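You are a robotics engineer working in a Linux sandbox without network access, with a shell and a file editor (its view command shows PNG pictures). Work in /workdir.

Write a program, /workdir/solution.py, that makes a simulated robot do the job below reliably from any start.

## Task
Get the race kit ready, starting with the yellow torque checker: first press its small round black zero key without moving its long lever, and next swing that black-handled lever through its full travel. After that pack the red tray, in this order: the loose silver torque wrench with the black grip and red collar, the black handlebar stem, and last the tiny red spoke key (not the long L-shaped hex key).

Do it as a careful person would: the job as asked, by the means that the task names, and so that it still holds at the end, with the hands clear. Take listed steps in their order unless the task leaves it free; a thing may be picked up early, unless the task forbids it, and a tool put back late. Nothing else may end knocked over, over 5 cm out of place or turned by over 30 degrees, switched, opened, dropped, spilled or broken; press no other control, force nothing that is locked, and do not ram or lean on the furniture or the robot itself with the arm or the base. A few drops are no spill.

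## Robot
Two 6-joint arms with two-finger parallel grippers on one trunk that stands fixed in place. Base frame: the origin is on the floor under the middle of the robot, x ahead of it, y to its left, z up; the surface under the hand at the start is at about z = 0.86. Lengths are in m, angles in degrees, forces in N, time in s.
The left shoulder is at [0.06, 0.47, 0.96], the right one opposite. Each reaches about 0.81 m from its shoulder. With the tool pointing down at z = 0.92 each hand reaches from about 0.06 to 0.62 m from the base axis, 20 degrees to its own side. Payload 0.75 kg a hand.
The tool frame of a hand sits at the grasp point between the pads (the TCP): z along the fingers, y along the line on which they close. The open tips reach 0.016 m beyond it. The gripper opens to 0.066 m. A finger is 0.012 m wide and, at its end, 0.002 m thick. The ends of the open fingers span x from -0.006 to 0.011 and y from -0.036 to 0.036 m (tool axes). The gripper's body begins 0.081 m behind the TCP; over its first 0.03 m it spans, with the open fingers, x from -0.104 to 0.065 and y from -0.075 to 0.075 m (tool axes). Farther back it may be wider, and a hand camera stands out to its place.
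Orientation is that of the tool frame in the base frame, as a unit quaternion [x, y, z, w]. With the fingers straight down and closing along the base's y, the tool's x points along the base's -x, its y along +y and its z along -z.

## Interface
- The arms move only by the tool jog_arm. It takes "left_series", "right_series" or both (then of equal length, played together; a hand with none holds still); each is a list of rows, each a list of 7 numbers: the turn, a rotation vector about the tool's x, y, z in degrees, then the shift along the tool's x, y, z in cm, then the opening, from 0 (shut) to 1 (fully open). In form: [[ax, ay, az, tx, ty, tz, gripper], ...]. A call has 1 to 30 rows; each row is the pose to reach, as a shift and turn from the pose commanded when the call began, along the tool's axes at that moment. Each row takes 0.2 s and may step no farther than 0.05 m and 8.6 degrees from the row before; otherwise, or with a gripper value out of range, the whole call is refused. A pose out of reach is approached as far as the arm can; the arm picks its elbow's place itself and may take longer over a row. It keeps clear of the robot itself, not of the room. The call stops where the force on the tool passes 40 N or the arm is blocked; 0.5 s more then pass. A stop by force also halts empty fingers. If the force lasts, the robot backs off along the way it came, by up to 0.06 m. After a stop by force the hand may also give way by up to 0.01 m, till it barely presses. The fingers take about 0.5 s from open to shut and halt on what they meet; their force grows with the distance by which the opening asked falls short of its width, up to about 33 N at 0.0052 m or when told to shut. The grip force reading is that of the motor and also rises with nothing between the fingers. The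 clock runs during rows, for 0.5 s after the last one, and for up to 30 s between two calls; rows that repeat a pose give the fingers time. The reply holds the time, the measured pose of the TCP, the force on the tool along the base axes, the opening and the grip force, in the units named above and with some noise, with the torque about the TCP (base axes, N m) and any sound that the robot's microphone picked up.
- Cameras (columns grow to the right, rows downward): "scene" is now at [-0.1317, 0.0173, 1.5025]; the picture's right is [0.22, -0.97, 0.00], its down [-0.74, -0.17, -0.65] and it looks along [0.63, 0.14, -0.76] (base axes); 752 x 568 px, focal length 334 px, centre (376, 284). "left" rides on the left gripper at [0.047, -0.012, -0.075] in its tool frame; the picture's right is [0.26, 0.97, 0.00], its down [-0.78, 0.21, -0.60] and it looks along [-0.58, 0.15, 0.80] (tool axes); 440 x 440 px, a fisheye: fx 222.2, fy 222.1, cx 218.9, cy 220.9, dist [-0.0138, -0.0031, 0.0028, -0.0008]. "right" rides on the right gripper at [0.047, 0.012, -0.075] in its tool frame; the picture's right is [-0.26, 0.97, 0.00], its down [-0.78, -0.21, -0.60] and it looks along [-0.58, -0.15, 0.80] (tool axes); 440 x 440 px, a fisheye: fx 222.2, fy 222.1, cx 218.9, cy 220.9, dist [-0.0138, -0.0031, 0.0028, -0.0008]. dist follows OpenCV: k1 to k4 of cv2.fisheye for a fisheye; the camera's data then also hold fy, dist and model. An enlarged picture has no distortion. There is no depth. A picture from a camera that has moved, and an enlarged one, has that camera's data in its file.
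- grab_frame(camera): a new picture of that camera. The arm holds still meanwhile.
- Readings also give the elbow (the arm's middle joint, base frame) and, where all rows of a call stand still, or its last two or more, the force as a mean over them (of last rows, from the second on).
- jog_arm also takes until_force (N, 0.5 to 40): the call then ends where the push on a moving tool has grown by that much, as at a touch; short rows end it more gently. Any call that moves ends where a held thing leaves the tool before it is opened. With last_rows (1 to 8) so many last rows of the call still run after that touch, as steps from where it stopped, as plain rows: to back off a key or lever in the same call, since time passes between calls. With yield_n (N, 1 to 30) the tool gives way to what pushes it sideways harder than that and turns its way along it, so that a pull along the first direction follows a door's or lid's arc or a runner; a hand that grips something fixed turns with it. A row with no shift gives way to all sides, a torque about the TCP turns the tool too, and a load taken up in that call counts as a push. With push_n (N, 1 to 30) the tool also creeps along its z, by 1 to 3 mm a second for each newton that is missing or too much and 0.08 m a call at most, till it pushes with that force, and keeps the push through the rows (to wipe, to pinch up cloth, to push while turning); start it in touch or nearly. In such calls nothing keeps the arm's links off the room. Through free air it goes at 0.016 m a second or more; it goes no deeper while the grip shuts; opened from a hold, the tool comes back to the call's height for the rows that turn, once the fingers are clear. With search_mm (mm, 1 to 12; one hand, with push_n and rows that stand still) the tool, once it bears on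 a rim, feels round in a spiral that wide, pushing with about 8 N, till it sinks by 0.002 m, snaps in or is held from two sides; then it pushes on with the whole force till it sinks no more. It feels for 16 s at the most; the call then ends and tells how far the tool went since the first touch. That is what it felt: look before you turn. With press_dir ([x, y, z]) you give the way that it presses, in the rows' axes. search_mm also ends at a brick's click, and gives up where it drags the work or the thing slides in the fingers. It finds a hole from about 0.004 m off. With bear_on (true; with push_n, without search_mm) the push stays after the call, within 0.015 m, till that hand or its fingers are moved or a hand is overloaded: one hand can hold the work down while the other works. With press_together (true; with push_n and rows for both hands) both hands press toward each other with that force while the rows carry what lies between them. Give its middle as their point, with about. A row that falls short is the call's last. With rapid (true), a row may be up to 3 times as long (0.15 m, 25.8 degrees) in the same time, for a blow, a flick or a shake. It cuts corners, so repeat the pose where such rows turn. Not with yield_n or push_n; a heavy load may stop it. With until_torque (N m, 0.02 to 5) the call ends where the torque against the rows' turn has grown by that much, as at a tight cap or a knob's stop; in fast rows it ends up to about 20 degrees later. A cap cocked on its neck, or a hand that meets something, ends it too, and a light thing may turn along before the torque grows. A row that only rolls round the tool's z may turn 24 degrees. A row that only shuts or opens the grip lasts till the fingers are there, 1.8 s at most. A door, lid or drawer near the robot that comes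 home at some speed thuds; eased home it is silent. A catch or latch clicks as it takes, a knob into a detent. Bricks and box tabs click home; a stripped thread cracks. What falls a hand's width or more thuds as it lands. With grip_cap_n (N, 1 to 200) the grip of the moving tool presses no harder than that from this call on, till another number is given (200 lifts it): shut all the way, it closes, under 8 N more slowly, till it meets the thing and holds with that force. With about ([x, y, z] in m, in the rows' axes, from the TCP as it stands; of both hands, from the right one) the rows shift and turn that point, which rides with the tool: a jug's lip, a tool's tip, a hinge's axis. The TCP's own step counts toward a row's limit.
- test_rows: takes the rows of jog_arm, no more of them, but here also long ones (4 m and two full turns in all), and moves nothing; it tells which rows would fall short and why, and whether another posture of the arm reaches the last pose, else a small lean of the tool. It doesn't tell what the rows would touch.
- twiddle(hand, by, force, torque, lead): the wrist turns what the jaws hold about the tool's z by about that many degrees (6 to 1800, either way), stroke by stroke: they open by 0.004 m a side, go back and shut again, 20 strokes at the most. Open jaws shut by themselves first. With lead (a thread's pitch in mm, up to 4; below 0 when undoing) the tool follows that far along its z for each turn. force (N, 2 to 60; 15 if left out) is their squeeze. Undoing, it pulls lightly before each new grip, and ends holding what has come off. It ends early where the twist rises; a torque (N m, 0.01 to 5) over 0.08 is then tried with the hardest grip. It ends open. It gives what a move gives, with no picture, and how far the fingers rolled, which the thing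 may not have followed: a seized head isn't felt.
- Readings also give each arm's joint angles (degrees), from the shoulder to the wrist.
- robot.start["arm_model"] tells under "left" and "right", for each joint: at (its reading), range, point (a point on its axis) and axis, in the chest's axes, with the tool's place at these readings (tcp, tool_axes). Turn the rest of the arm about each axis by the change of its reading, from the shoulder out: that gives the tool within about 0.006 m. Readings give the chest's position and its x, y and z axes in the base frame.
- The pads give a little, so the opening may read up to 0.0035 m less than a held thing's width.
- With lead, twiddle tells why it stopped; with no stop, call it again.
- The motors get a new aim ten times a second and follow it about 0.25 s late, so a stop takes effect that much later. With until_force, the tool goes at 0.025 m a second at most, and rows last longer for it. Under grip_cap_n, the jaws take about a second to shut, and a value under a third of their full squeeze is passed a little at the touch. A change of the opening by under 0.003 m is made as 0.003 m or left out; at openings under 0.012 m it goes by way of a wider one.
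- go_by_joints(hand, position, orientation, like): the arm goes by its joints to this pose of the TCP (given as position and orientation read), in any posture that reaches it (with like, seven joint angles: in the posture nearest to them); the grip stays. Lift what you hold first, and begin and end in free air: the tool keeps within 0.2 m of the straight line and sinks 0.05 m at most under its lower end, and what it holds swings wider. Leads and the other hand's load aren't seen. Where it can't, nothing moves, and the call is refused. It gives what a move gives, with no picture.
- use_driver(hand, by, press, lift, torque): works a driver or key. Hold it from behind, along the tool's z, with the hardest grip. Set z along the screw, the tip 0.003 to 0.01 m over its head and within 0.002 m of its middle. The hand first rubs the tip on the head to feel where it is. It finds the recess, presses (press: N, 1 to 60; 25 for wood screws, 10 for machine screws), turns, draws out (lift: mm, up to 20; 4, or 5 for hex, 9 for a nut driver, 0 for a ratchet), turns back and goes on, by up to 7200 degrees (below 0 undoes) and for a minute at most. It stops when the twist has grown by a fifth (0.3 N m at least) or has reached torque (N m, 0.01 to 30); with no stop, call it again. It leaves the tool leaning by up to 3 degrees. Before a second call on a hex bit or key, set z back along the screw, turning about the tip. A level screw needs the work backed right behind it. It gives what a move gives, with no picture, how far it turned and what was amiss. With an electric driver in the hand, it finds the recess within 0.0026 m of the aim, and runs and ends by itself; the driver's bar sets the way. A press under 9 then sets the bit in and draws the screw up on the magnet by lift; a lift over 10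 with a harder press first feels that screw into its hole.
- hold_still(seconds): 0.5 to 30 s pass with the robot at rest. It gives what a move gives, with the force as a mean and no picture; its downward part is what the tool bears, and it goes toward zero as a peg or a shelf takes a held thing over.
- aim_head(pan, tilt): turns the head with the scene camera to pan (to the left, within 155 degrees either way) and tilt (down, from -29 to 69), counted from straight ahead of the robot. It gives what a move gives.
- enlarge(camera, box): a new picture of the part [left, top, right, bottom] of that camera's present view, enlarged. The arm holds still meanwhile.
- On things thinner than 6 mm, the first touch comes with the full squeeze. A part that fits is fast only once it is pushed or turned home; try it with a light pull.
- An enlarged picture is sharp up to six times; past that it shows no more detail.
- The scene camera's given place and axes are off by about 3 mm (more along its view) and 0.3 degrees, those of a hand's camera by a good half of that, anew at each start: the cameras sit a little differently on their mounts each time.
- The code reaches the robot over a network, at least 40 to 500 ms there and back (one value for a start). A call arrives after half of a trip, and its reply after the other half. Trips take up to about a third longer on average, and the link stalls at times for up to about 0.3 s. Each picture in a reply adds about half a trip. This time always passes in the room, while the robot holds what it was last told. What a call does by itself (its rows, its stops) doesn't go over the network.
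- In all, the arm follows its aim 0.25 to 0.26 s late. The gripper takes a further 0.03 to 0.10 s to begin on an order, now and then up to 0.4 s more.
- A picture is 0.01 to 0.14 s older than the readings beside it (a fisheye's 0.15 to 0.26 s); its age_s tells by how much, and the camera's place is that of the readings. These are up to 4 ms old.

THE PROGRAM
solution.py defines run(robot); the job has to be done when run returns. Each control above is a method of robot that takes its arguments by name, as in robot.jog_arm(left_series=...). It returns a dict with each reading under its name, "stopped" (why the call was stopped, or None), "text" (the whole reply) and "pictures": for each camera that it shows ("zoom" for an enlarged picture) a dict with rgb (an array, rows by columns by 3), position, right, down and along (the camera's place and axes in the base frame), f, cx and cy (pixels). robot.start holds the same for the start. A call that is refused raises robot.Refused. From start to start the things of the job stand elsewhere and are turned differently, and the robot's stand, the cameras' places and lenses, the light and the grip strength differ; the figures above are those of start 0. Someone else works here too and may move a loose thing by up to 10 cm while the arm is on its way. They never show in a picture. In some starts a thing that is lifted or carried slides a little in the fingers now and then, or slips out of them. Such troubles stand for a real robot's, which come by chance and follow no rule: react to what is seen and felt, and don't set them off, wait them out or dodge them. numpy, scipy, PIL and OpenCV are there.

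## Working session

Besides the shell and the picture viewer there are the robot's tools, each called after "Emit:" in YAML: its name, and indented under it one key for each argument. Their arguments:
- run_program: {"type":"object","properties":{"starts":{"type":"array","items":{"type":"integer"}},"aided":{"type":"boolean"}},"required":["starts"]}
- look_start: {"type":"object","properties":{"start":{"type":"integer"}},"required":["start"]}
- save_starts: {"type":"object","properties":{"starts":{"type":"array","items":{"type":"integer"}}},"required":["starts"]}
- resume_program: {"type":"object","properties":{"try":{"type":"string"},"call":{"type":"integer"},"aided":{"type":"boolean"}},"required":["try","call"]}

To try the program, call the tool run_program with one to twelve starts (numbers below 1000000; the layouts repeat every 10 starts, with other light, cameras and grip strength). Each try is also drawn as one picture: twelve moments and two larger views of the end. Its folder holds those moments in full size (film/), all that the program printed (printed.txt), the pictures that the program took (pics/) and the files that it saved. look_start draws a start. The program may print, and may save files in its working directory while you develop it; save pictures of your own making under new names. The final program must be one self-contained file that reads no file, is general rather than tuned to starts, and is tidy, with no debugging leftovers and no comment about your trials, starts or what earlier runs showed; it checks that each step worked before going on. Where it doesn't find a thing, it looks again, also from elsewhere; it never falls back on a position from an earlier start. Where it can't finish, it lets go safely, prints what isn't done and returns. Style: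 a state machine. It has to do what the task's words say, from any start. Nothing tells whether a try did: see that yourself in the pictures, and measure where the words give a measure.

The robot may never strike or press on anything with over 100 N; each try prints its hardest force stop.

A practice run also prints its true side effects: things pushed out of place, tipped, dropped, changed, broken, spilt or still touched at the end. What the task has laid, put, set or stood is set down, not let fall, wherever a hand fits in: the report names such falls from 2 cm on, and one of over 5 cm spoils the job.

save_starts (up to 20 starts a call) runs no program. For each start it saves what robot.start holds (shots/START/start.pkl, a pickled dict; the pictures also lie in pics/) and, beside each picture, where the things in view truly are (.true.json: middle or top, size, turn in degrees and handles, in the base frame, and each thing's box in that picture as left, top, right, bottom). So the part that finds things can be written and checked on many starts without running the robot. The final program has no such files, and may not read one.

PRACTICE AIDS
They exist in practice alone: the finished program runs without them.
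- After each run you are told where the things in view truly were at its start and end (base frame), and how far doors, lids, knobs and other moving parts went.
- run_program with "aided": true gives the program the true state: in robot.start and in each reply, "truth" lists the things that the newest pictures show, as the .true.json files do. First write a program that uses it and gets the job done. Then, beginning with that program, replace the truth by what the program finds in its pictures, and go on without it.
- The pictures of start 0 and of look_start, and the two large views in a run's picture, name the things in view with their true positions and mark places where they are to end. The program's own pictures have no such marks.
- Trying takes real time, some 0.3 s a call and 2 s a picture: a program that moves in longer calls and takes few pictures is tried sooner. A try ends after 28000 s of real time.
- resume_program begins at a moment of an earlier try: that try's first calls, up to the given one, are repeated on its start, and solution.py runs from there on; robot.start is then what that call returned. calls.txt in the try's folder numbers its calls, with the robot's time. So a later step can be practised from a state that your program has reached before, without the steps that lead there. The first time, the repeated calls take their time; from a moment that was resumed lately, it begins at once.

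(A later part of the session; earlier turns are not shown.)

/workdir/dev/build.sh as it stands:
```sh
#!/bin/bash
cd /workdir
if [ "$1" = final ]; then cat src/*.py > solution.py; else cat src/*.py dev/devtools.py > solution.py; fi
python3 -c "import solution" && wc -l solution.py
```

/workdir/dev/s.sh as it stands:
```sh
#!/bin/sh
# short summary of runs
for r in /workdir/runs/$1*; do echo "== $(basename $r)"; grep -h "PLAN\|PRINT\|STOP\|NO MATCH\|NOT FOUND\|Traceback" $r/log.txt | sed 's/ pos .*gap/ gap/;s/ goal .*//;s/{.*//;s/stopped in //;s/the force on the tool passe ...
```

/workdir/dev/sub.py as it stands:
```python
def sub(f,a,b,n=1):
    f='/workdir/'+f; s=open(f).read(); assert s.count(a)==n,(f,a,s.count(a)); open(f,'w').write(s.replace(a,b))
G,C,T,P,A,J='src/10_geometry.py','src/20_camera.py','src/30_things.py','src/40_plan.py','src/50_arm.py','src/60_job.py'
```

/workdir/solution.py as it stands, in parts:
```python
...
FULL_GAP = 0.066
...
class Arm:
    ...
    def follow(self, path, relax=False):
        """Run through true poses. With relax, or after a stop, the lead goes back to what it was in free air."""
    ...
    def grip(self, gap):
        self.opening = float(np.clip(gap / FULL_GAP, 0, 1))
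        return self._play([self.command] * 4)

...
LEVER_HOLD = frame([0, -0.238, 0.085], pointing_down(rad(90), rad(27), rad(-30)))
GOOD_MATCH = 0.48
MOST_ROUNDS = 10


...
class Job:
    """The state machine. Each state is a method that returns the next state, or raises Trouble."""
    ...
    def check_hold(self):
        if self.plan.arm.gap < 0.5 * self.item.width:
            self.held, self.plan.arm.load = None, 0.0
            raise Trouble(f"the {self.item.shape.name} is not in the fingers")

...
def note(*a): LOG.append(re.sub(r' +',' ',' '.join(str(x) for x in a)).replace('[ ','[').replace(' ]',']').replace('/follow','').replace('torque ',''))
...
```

```bash
cd /workdir; dev/s.sh 013_start[56]8 12; sed -n '/PRINT carry/,$p' runs/013_start54/log.txt | grep "found wrench\|PLAN\|fit wrench" | head -6 | cut -c1-170; grep -B1 "PRINT carry" runs/013_start54/log.txt | head -1 | cut -c1-120; grep -B4 -A9 "PRINT inspect" runs/013_start59/log.txt | grep -v "found checker\|found red\|slit" | cut -c1-150; grep "found red\|fit red" runs/013_start52/log.txt | sed 's/tilt.*truth/truth/' | cut -c1-100 | tail -9
```

```text
== 013_start58
#69 t110 swing_lever/draw r n4 gap 24.6 spare 261 STOP row 3 (right hand):  40 N 
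#84 PLAN wrench right tray cost 6.6 tilt36 roll-2 open 46 spare 284/257 -> 50/33 room 45
#109 look NO MATCH shift [0. 0. 0.] [0. 0. 0.]
#111 t171 set_down/descend/move r n2 gap 15.2 spare 26 STOP row 2 (right hand):  40 N 
#112 t172 set_down/descend/move r n1 gap 15.2 spare 36 STOP row 1 (right hand):  40 N 
#113 t174 set_down/descend/move r n2 gap 15.2 spare 47 STOP row 2 (right hand):  40 N 
#125 PLAN stem left tray cost 3.2 tilt33 roll8 open 64 spare 37/62 -> 207/182 room 15
#152 look NO MATCH shift [0. 0. 0.] [0. 0. 0.]
#171 PLAN spoke key right tray cost 4.4 tilt28 roll0 open 62 spare 167/145 -> 49/31 room 10
PRINT The race kit is ready.
== 013_start68
#70 t103 swing_lever/draw r n4 gap 25.0 spare 263 STOP row 3 (right hand):  40 N 
#85 PLAN wrench right tray cost 7.4 tilt40 roll2 open 46 spare 286/261 -> 57/42 room 45
#156 PLAN stem left tray cost 3.0 tilt36 roll4 open 64 spare 47/77 -> 255/229 room 13
#178 look NO MATCH shift [0. 0. 0.] [0. 0. 0.]
#182 look NO MATCH shift [0. 0. 0.] [0. 0. 0.]
#201 PLAN spoke key right tray cost 3.8 tilt40 roll0 open 62 spare 195/175 -> 48/33 room 12
PRINT The race kit is ready.
#114 found wrench [294.2 -157.9 860.] yaw 90.9 tilt 0.0 q0.88 v1.00 truth err [7.2 -1.9 -3.5] yaw 91.0 tilt 0
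#114 PLAN wrench right relay cost 5.7 tilt0 roll0 open 46 spare 198/170 -> 118/94 room 45 goal [295. -60.] 90 tcp [-0. 0. 20.]
#118 fit wrench [292.9 -156.9 860.] yaw 91.1 tilt 0.0 q0.81 v0.92 moved [-1.3 1. 0.] [0. 0. 0.1] truth err [5.9 -0.9 -3.5] yaw 91.0 tilt 0
#124 fit wrench [292.7 -156. 860.] yaw 91.1 tilt 0.0 q0.85 v0.85 moved [-1.5 1.9 0.] [0. 0. 0.1] truth err [5.7 0. -3.5] yaw 91.0 tilt 0
#135 fit wrench [293.3 -157.8 938.1] yaw 90.6 tilt 0.7 q0.80 v0.69 moved [-0. -0.4 3.6] [1.1 0. 0.] truth err [5.2 -1. -0.4] yaw 91.0 tilt 0
#139 fit wrench [293.8 -57.9 938.9] yaw 90.4 tilt 0.4 q0.76 v0.74 moved [0. -0.5 -1.1] [-0.6 -0. -0.] truth err [4.8 -0.8 -0.6] yaw 90.0 tilt 0
#107 t154 carry/go r n8 pos [275.6 -100.8 958.3] err [-4.4 -42.5 6.2] lag [-4.6 -44.6 0.3] F [0.4 2. 0.3] gap 0.0 spare 
#220 t357 grasp/ease l n1 pos [517.4 82.4 886.1] lag [-2.2 0.1 -5.2] F [-10.6 10.7 -3.1] gap 50.3 spare 46 
#221 t359 grasp/grip l n4 pos [517. 82.1 886.1] lag [-2.6 -0.2 -5.2] F [-4.6 4.4 0.4] gap 31.3 spare 46 
#222 t361 grasp/move l n6 pos [518.3 80.7 952.8] err [0. 0.3 -3.9] lag [-2.8 -0.7 -26.6] F [0.6 -1.7 -7.5] gap 32.2 spare 26 
#224 look matched shift [-0.3 -0.3 0.] [0. 0. -0.]
PRINT inspect: the stem is not in the fingers
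#225 t364 recover/let_go/ease l n1 pos [518.8 79.7 956.5] lag [-0.9 -1.3 -11.1] F [10.1 -9.5 4.8] gap 0.0 spare 25 STOP stopped in row 1 (left hand): 
#226 t366 recover/let_go/grip l n4 pos [518.9 80. 956.2] lag [0.1 0.3 -0.2] F [8.7 -7.6 4.6] gap 10.0 spare 26 
#227 t369 recover/let_go l n8 pos [508.7 83.1 1048.3] err [-0.2 2.9 9.1] lag [-0.3 1.4 8.2] F [-17.3 18.7 -9.1] gap 10.0 spare 3 
#228 t374 survey/park/go l n19 pos [220.6 504.1 1112.3] err [0.6 4.1 -7.7] lag [2.9 2.3 -2.1] F [10.5 0.1 5.8] gap 10.0 spare 216 
#231 found wrench [338. 287. 864.] yaw -177.7 tilt 0.0 q0.68 v0.94 truth err [-4. 2. -3.5] yaw -178.0 tilt 0
#231 found stem [520.2 79.6 860.] yaw -178.6 tilt 0.0 q0.84 v1.00 truth err [-6.6 1.6 0.] yaw -179.0 tilt 0
#156 fit red tray [415.9 204.6 860.] yaw -0.2 truth err [5.9 3.6 0.] yaw 0.0 tilt 0
#175 found red tray [419.1 203.5 860.] yaw -0.3 truth err [6.1 2.5 0.] yaw 0.0 tilt 0
#202 fit red tray [416.3 213.6 860.] yaw 1.3 truth err [6.3 3.6 0.] yaw 2.0 tilt 0
#206 fit red tray [416.3 213.5 860.] yaw 1.3 truth err [6.3 3.5 0.] yaw 2.0 tilt 0
#226 found red tray [416.4 213.1 860.] yaw 1.3 truth err [6.4 3.1 0.] yaw 2.0 tilt 0
#270 found red tray [416.4 213.1 860.] yaw 1.3 truth err [6.4 3.1 0.] yaw 2.0 tilt 0
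#292 fit red tray [416.4 213.1 860.] yaw 1.3 truth err [6.4 3.1 0.] yaw 2.0 tilt 0
#296 fit red tray [416.4 213.6 860.] yaw 1.6 truth err [6.4 3.6 0.] yaw 2.0 tilt 0
#314 found red tray [416.4 213.1 860.] yaw 1.3 truth err [6.4 3.1 0.] yaw 2.0 tilt 0
```

```bash
cd /workdir/dev; python3 - <<'E'
from sub import *
sub(J,"if self.plan.arm.gap < 0.5 * self.item.width:","if self.plan.arm.gap < EMPTY_GAP:")
sub(J,"GOOD_MATCH = 0.48\n","GOOD_MATCH = 0.48\nEMPTY_GAP = 0.0075\n")
E
cat > droptest.py <<'E'


# dev only: lets each thing go once at a random point of its carry, to exercise the recovery
DROPPED=set(); RNG=None
def _wrap_carry(orig):
    def _wcarry(j):
        global RNG
        RNG=RNG or np.random.default_rng(int(j.robot.start['pictures']['scene']['rgb'][::7,::7].sum()))
        plan,arm,name=j.plan,j.plan.arm,j.item.shape.name
        if name in DROPPED or (plan.relay and RNG.random()>.2): return orig(j)
        DROPPED.add(name); follow=arm.follow; share=RNG.uniform(.3,1.05)
        def _wcut(path,relax=False):
            del arm.follow
            follow(path[:max(1,int(len(path)*share))],relax); arm.load=0; arm.grip(FULL_GAP); arm.grip(0)
            note('PRINT TEST DROP',name,'share %.2f'%share); return False
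        arm.follow=_wcut
        return orig(j)
    return _wcarry
Job.carry=_wrap_carry(Job.carry)
E
cd ..; dev/build.sh; cat dev/droptest.py >> solution.py
```

```text
1774 solution.py
```

Emit:
run_program:
  starts: [60,61,62,65,69,78]
  aided: true

```text
start 60: the program ran to its end; ended at 532 s after 369 calls; force stops 0; side effects: stem was dropped, not set down; spoke key was dropped, not set down; stem was let fall 9 cm into its place; spoke key was let fall 6 cm into its place; picture: runs/014_start60/film.png
truly, at the start (base frame, m): torque checker zero key middle [0.48, -0.078, 0.925], slid to -0.0 (shut 0.0, open 0.004); torque checker lever middle [0.535, -0.168, 0.945], turned to 0.0 degrees (shut 0.0, open 30.0); torque wrench middle [0.384, -0.199, 0.875], turned 151.0 degrees; race tray top [0.36, 0.2, 0.864], turned 0.0 degrees; stem middle [0.561, 0.118, 0.88], turned 102.0 degrees; spoke key middle [0.394, -0.062, 0.867], turned -134.0 degrees; microfibre cloth middle [0.308, -0.043, 0.861], its own corners [[0.235, 0.036, 0.861], [0.231, -0.111, 0.863], [0.378, -0.119, 0.861], [0.382, 0.028, 0.863]], 100% lying open; red race tray middle [0.36, 0.2, 0.885], turned 0.0 degrees
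truly, at the end (base frame, m): torque checker zero key middle [0.48, -0.078, 0.925], slid to -0.0 (shut 0.0, open 0.004); torque checker lever middle [0.535, -0.168, 0.945], turned to 0.0 degrees (shut 0.0, open 30.0); torque wrench middle [0.334, 0.218, 0.88], turned 2.0 degrees; race tray top [0.336, 0.176, 0.864], turned -1.0 degrees; stem middle [0.384, 0.161, 0.886], turned 16.0 degrees; spoke key middle [0.275, 0.146, 0.871], turned -91.0 degrees; brake pad middle [0.55, 0.46, 0.862], turned -90.0 degrees; red race tray middle [0.336, 0.176, 0.885], turned -1.0 degrees; clamped wheel middle [0.5, -0.76, 1.27], turned to 0.0 degrees (shut 0.0, open 360.0); hex key middle [0.571, 0.315, 0.869], turned -80.0 degrees
truly, parts that move: torque checker zero key slides from 0 (shut) to 4 (open) mm: -0 at the start, -0 to 4 on the way, -0 at the end; torque checker lever turns from 0 (shut) to 30 (open) degrees: 0 at the start, 0 to 30 on the way, 0 at the end; clamped wheel turns from 0 (shut) to 360 (open) degrees: 0 at the start, 0 to 0 on the way, 0 at the end; chains drawer slides from 0 (shut) to 470 (open) mm: 0 at the start, 0 to 0 on the way, 0 at the end; cassettes drawer slides from 0 (shut) to 470 (open) mm: 0 at the start, 0 to 0 on the way, 0 at the end; thickness gauge plunger slides from 0 (shut) to 45 (open) mm: -0 at the start, -0 to -0 on the way, -0 at the end
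carry: the torque wrench is not in the fingers
carry: the stem is not in the fingers
carry: the spoke key is not in the fingers
The race kit is ready.

start 61: the program ran to its end; ended at 585 s after 428 calls; force stops 0; side effects: spoke key was dropped, not set down; spoke key was let fall 5 cm into its place; picture: runs/014_start61/film.png
truly, at the start (base frame, m): torque checker zero key middle [0.48, -0.078, 0.925], slid to -0.0 (shut 0.0, open 0.004); torque checker lever middle [0.535, -0.168, 0.945], turned to 0.0 degrees (shut 0.0, open 30.0); torque wrench middle [0.327, -0.153, 0.876], turned 102.0 degrees; race tray top [0.36, 0.2, 0.864], turned 0.0 degrees; stem middle [0.535, 0.059, 0.88], turned 0.0 degrees; spoke key middle [0.405, -0.187, 0.866], turned 45.0 degrees; microfibre cloth middle [0.308, -0.043, 0.861], its own corners [[0.235, 0.036, 0.861], [0.231, -0.111, 0.863], [0.378, -0.119, 0.861], [0.382, 0.028, 0.863]], 100% lying open; red race tray middle [0.36, 0.2, 0.885], turned 0.0 degrees
truly, at the end (base frame, m): torque checker zero key middle [0.48, -0.078, 0.925], slid to -0.0 (shut 0.0, open 0.004); torque checker lever middle [0.535, -0.168, 0.945], turned to 0.0 degrees (shut 0.0, open 30.0); torque wrench middle [0.367, 0.266, 0.879], turned 178.0 degrees; race tray top [0.361, 0.215, 0.864], turned -6.0 degrees; stem middle [0.405, 0.192, 0.885], turned -5.0 degrees; spoke key middle [0.282, 0.208, 0.871], turned 55.0 degrees; red race tray middle [0.361, 0.215, 0.885], turned -6.0 degrees; clamped wheel middle [0.5, -0.76, 1.27], turned to 0.0 degrees (shut 0.0, open 360.0); brake pad middle [0.55, 0.46, 0.862], turned -90.0 degrees; hex key middle [0.571, 0.315, 0.869], turned -80.0 degrees
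truly, parts that move: torque checker zero key slides from 0 (shut) to 4 (open) mm: -0 at the start, -0 to 4 on the way, -0 at the end; torque checker lever turns from 0 (shut) to 30 (open) degrees: 0 at the start, 0 to 30 on the way, 0 at the end; clamped wheel turns from 0 (shut) to 360 (open) degrees: 0 at the start, 0 to 0 on the way, 0 at the end; chains drawer slides from 0 (shut) to 470 (open) mm: 0 at the start, 0 to 0 on the way, 0 at the end; cassettes drawer slides from 0 (shut) to 470 (open) mm: 0 at the start, 0 to 0 on the way, 0 at the end; thickness gauge plunger slides from 0 (shut) to 45 (open) mm: -0 at the start, -0 to -0 on the way, -0 at the end
carry: the torque wrench is not in the fingers
carry: the stem is not in the fingers
grasp: the stem is not in the fingers
carry: the spoke key is not in the fingers
The race kit is ready.

start 62: the program ran to its end; ended at 587 s after 427 calls; force stops 0; side effects: none; picture: runs/014_start62/film.png
truly, at the start (base frame, m): torque checker zero key middle [0.53, -0.078, 0.925], slid to -0.0 (shut 0.0, open 0.004); torque checker lever middle [0.585, -0.168, 0.945], turned to 0.0 degrees (shut 0.0, open 30.0); torque wrench middle [0.332, -0.183, 0.876], turned -83.0 degrees; race tray top [0.41, 0.2, 0.864], turned 0.0 degrees; stem middle [0.585, 0.059, 0.88], turned 0.0 degrees; spoke key middle [0.518, -0.169, 0.866], turned -57.0 degrees; microfibre cloth middle [0.358, -0.043, 0.861], its own corners [[0.285, 0.036, 0.861], [0.281, -0.111, 0.863], [0.428, -0.119, 0.861], [0.432, 0.028, 0.863]], 100% lying open; red race tray middle [0.41, 0.2, 0.885], turned 0.0 degrees; brake pad middle [0.6, 0.46, 0.862], turned -90.0 degrees; hex key middle [0.621, 0.315, 0.869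], turned -80.0 degrees
truly, at the end (base frame, m): torque checker zero key middle [0.53, -0.078, 0.925], slid to -0.0 (shut 0.0, open 0.004); torque checker lever middle [0.585, -0.168, 0.945], turned to 0.1 degrees (shut 0.0, open 30.0); torque wrench middle [0.414, 0.261, 0.88], turned -179.0 degrees; race tray top [0.41, 0.213, 0.864], turned -3.0 degrees; stem middle [0.458, 0.194, 0.885], turned -2.0 degrees; spoke key middle [0.33, 0.185, 0.871], turned -2.0 degrees; red race tray middle [0.41, 0.213, 0.885], turned -3.0 degrees; clamped wheel middle [0.55, -0.76, 1.27], turned to 0.0 degrees (shut 0.0, open 360.0)
truly, parts that move: torque checker zero key slides from 0 (shut) to 4 (open) mm: -0 at the start, -0 to 4 on the way, -0 at the end; torque checker lever turns from 0 (shut) to 30 (open) degrees: 0 at the start, 0 to 30 on the way, 0.1 at the end; clamped wheel turns from 0 (shut) to 360 (open) degrees: 0 at the start, 0 to 0 on the way, 0 at the end; chains drawer slides from 0 (shut) to 470 (open) mm: 0 at the start, 0 to 0 on the way, 0 at the end; cassettes drawer slides from 0 (shut) to 470 (open) mm: 0 at the start, 0 to 0 on the way, 0 at the end; thickness gauge plunger slides from 0 (shut) to 45 (open) mm: -0 at the start, -0 to -0 on the way, -0 at the end; chainrings drawer slides from 0 (shut) to 470 (open) mm: 0 at the start, 0 to 0 on the way, 0 at the end
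carry: the torque wrench is not in the fingers
grasp: the torque wrench is not in the fingers
carry: the stem is not in the fingers
carry: the spoke key is not in the fingers
The race kit is ready.

start 65: the program ran to its end; ended at 489 s after 359 calls; force stops 0; side effects: none; picture: runs/014_start65/film.png
truly, at the start (base frame, m): torque checker zero key middle [0.48, -0.078, 0.925], slid to -0.0 (shut 0.0, open 0.004); torque checker lever middle [0.535, -0.168, 0.945], turned to 0.0 degrees (shut 0.0, open 30.0); torque wrench middle [0.368, -0.279, 0.875], turned -160.0 degrees; race tray top [0.328, 0.208, 0.864], turned 91.0 degrees; stem middle [0.535, 0.059, 0.88], turned 0.0 degrees; spoke key middle [0.373, -0.127, 0.867], turned 168.0 degrees; microfibre cloth middle [0.308, -0.043, 0.861], its own corners [[0.235, 0.036, 0.861], [0.231, -0.111, 0.863], [0.378, -0.119, 0.861], [0.382, 0.028, 0.863]], 100% lying open; brake pad middle [0.55, 0.46, 0.862], turned -90.0 degrees; red race tray middle [0.328, 0.208, 0.885], turned 91.0 degrees; hex key middle [0.571, 0.315, 0.869], turned -80.0 degrees; brake pad middle [0.6, 0.51, 0.862], turned -60.0 degrees
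truly, at the end (base frame, m): torque checker zero key middle [0.48, -0.078, 0.925], slid to -0.0 (shut 0.0, open 0.004); torque checker lever middle [0.535, -0.168, 0.945], turned to 0.1 degrees (shut 0.0, open 30.0); torque wrench middle [0.329, 0.21, 0.88], turned -92.0 degrees; race tray top [0.33, 0.208, 0.864], turned 92.0 degrees; stem middle [0.283, 0.203, 0.885], turned 92.0 degrees; spoke key middle [0.38, 0.179, 0.871], turned -164.0 degrees; red race tray middle [0.33, 0.208, 0.885], turned 92.0 degrees; clamped wheel middle [0.5, -0.76, 1.27], turned to 0.0 degrees (shut 0.0, open 360.0); brake pad middle [0.55, 0.46, 0.862], turned -90.0 degrees; hex key middle [0.571, 0.315, 0.869], turned -80.0 degrees
truly, parts that move: torque checker zero key slides from 0 (shut) to 4 (open) mm: -0 at the start, -0 to 4 on the way, -0 at the end; torque checker lever turns from 0 (shut) to 30 (open) degrees: 0 at the start, 0 to 30 on the way, 0.1 at the end; clamped wheel turns from 0 (shut) to 360 (open) degrees: 0 at the start, 0 to 0 on the way, 0 at the end; chains drawer slides from 0 (shut) to 470 (open) mm: 0 at the start, 0 to 0 on the way, 0 at the end; scale tare key slides from 0 (shut) to 4 (open) mm: -0 at the start, -0 to -0 on the way, -0 at the end; thickness gauge plunger slides from 0 (shut) to 45 (open) mm: -0 at the start, -0 to -0 on the way, -0 at the end; cassettes drawer slides from 0 (shut) to 470 (open) mm: 0 at the start, 0 to 0 on the way, 0 at the end
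carry: the torque wrench is not in the fingers
carry: the stem is not in the fingers
carry: the spoke key is not in the fingers
The race kit is ready.

start 69: the program ran to its end; ended at 698 s after 482 calls; force stops 0; side effects: none; picture: runs/014_start69/film.png
truly, at the start (base frame, m): torque checker zero key middle [0.48, -0.078, 0.925], slid to -0.0 (shut 0.0, open 0.004); torque checker lever middle [0.535, -0.168, 0.945], turned to 0.0 degrees (shut 0.0, open 30.0); torque wrench middle [0.375, -0.237, 0.876], turned 105.0 degrees; race tray top [0.347, 0.241, 0.864], turned 4.0 degrees; stem middle [0.526, 0.077, 0.88], turned 176.0 degrees; spoke key middle [0.453, -0.142, 0.866], turned -95.0 degrees; microfibre cloth middle [0.308, -0.043, 0.861], its own corners [[0.235, 0.036, 0.861], [0.231, -0.111, 0.863], [0.378, -0.119, 0.861], [0.382, 0.028, 0.863]], 100% lying open; red race tray middle [0.347, 0.241, 0.885], turned 4.0 degrees
truly, at the end (base frame, m): torque checker zero key middle [0.48, -0.078, 0.925], slid to -0.0 (shut 0.0, open 0.004); torque checker lever middle [0.535, -0.168, 0.945], turned to 0.0 degrees (shut 0.0, open 30.0); torque wrench middle [0.348, 0.275, 0.88], turned 0.0 degrees; race tray top [0.35, 0.229, 0.864], turned 3.0 degrees; stem middle [0.402, 0.216, 0.886], turned -174.0 degrees; spoke key middle [0.274, 0.177, 0.871], turned 107.0 degrees; red race tray middle [0.35, 0.229, 0.885], turned 3.0 degrees; clamped wheel middle [0.5, -0.76, 1.27], turned to 0.0 degrees (shut 0.0, open 360.0); brake pad middle [0.55, 0.46, 0.862], turned -90.0 degrees; hex key middle [0.571, 0.315, 0.869], turned -80.0 degrees
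truly, parts that move: torque checker zero key slides from 0 (shut) to 4 (open) mm: -0 at the start, -0 to 4 on the way, -0 at the end; torque checker lever turns from 0 (shut) to 30 (open) degrees: 0 at the start, 0 to 30 on the way, 0 at the end; clamped wheel turns from 0 (shut) to 360 (open) degrees: 0 at the start, 0 to 0 on the way, 0 at the end; chains drawer slides from 0 (shut) to 470 (open) mm: 0 at the start, 0 to 0 on the way, 0 at the end; scale tare key slides from 0 (shut) to 4 (open) mm: -0 at the start, -0 to -0 on the way, -0 at the end; cassettes drawer slides from 0 (shut) to 470 (open) mm: 0 at the start, 0 to 0 on the way, 0 at the end; thickness gauge plunger slides from 0 (shut) to 45 (open) mm: -0 at the start, -0 to -0 on the way, -0 at the end
carry: the torque wrench is not in the fingers
grasp: the stem is not where it was
carry: the stem is not in the fingers
grasp: the stem is not where it was
grasp: the stem is not where it was
grasp: the stem is not where it was
grasp: the stem is not where it was
carry: the spoke key is not in the fingers
The race kit is ready.

start 78: the program ran to its end; ended at 566 s after 344 calls; force stops 1, the hardest at 41 N; side effects: st wrench was dropped, not set down; torque wrench was let fall 7 cm into its place; picture: runs/014_start78/film.png
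truly, at the start (base frame, m): torque checker zero key middle [0.53, -0.128, 0.925], slid to -0.0 (shut 0.0, open 0.004); torque checker lever middle [0.585, -0.218, 0.945], turned to 0.0 degrees (shut 0.0, open 30.0); torque wrench middle [0.342, -0.248, 0.876], turned 100.0 degrees; race tray top [0.382, 0.146, 0.864], turned 92.0 degrees; stem middle [0.595, 0.059, 0.88], turned 120.0 degrees; spoke key middle [0.532, -0.229, 0.866], turned -40.0 degrees; microfibre cloth middle [0.358, -0.093, 0.861], its own corners [[0.285, -0.014, 0.861], [0.281, -0.161, 0.864], [0.428, -0.169, 0.861], [0.432, -0.022, 0.863]], 100% lying open; brake pad middle [0.6, 0.41, 0.862], turned -90.0 degrees; red race tray middle [0.382, 0.146, 0.885], turned 92.0 degrees
truly, at the end (base frame, m): torque checker zero key middle [0.53, -0.128, 0.925], slid to -0.0 (shut 0.0, open 0.004); torque checker lever middle [0.585, -0.218, 0.945], turned to 0.0 degrees (shut 0.0, open 30.0); torque wrench middle [0.323, 0.113, 0.903], turned 102.0 degrees; race tray top [0.381, 0.144, 0.864], turned 93.0 degrees; stem middle [0.425, 0.193, 0.885], turned -104.0 degrees; spoke key middle [0.432, 0.065, 0.871], turned -162.0 degrees
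truly, parts that move: torque checker zero key slides from 0 (shut) to 4 (open) mm: -0 at the start, -0 to 4 on the way, -0 at the end; torque checker lever turns from 0 (shut) to 30 (open) degrees: 0 at the start, 0 to 30 on the way, 0 at the end; chains drawer slides from 0 (shut) to 470 (open) mm: 0 at the start, 0 to 0 on the way, 0 at the end; cassettes drawer slides from 0 (shut) to 470 (open) mm: 0 at the start, 0 to 0 on the way, 0 at the end; thickness gauge plunger slides from 0 (shut) to 45 (open) mm: -0 at the start, -0 to -0 on the way, -0 at the end; chainrings drawer slides from 0 (shut) to 470 (open) mm: 0 at the start, 0 to 0 on the way, 0 at the end; scale tare key slides from 0 (shut) to 4 (open) mm: -0 at the start, -0 to -0 on the way, -0 at the end
carry: the torque wrench is not in the fingers
grasp: the torque wrench is not where it was
grasp: the torque wrench is not where it was
grasp: the torque wrench is not where it was
carry: the stem is not in the fingers
carry: the spoke key is not in the fingers
The race kit is ready.
```

```bash
cd /workdir && ls && ls dev src && wc -l src/*.py && cat dev/build.sh dev/s.sh dev/droptest.py
```

```text
dev
pics
runs
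shots
solution.py
src
start0
view
dev:
base.py
build.sh
cam.py
devtools.py
droptest.py
e1.py
e2.py
e3.py
e4.py
f1.py
f2.py
fd.py
g1.py
g2.py
g3.py
jl.py
lag.pkl
lib.py
mont.py
ov.py
p1.py
p2.py
reg.py
reg_003_start1.pkl
reg_003_start4.pkl
reg_003_start8.pkl
replay.py
rp.py
s.sh
src_ctx4
sub.py
t1.py
t2.py
t3.py
t4.py
t5.py
t6.py
t7.py
t8.py
t9.py
truths.py
v1.py
v2.py
v3.py
v4.py

src:
10_geometry.py
20_camera.py
30_things.py
40_plan.py
50_arm.py
60_job.py
  179 src/10_geometry.py
  196 src/20_camera.py
  344 src/30_things.py
  334 src/40_plan.py
  186 src/50_arm.py
  426 src/60_job.py
 1665 total
#!/bin/bash
cd /workdir
if [ "$1" = final ]; then cat src/*.py > solution.py; else cat src/*.py dev/devtools.py > solution.py; fi
python3 -c "import solution" && wc -l solution.py
#!/bin/sh
# short summary of runs
for r in /workdir/runs/$1*; do echo "== $(basename $r)"; grep -h "PLAN\|PRINT\|STOP\|NO MATCH\|NOT FOUND\|Traceback" $r/log.txt | sed 's/ pos .*gap/ gap/;s/ goal .*//;s/{.*//;s/stopped in //;s/the force on the tool passed its limit at//;s/(the readings.*//;s/; the commanded.*//' | cut -c1-130 | head -${2:-30}; done


# dev only: lets each thing go once at a random point of its carry, to exercise the recovery
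DROPPED=set(); RNG=None
def _wrap_carry(orig):
    def _wcarry(j):
        global RNG
        RNG=RNG or np.random.default_rng(int(j.robot.start['pictures']['scene']['rgb'][::7,::7].sum()))
        plan,arm,name=j.plan,j.plan.arm,j.item.shape.name
        if name in DROPPED or (plan.relay and RNG.random()>.2): return orig(j)
        DROPPED.add(name); follow=arm.follow; share=RNG.uniform(.3,1.05)
        def _wcut(path,relax=False):
            del arm.follow
            follow(path[:max(1,int(len(path)*share))],relax); arm.load=0; arm.grip(FULL_GAP); arm.grip(0)
            note('PRINT TEST DROP',name,'share %.2f'%share); return False
        arm.follow=_wcut
        return orig(j)
    return _wcarry
Job.carry=_wrap_carry(Job.carry)
```

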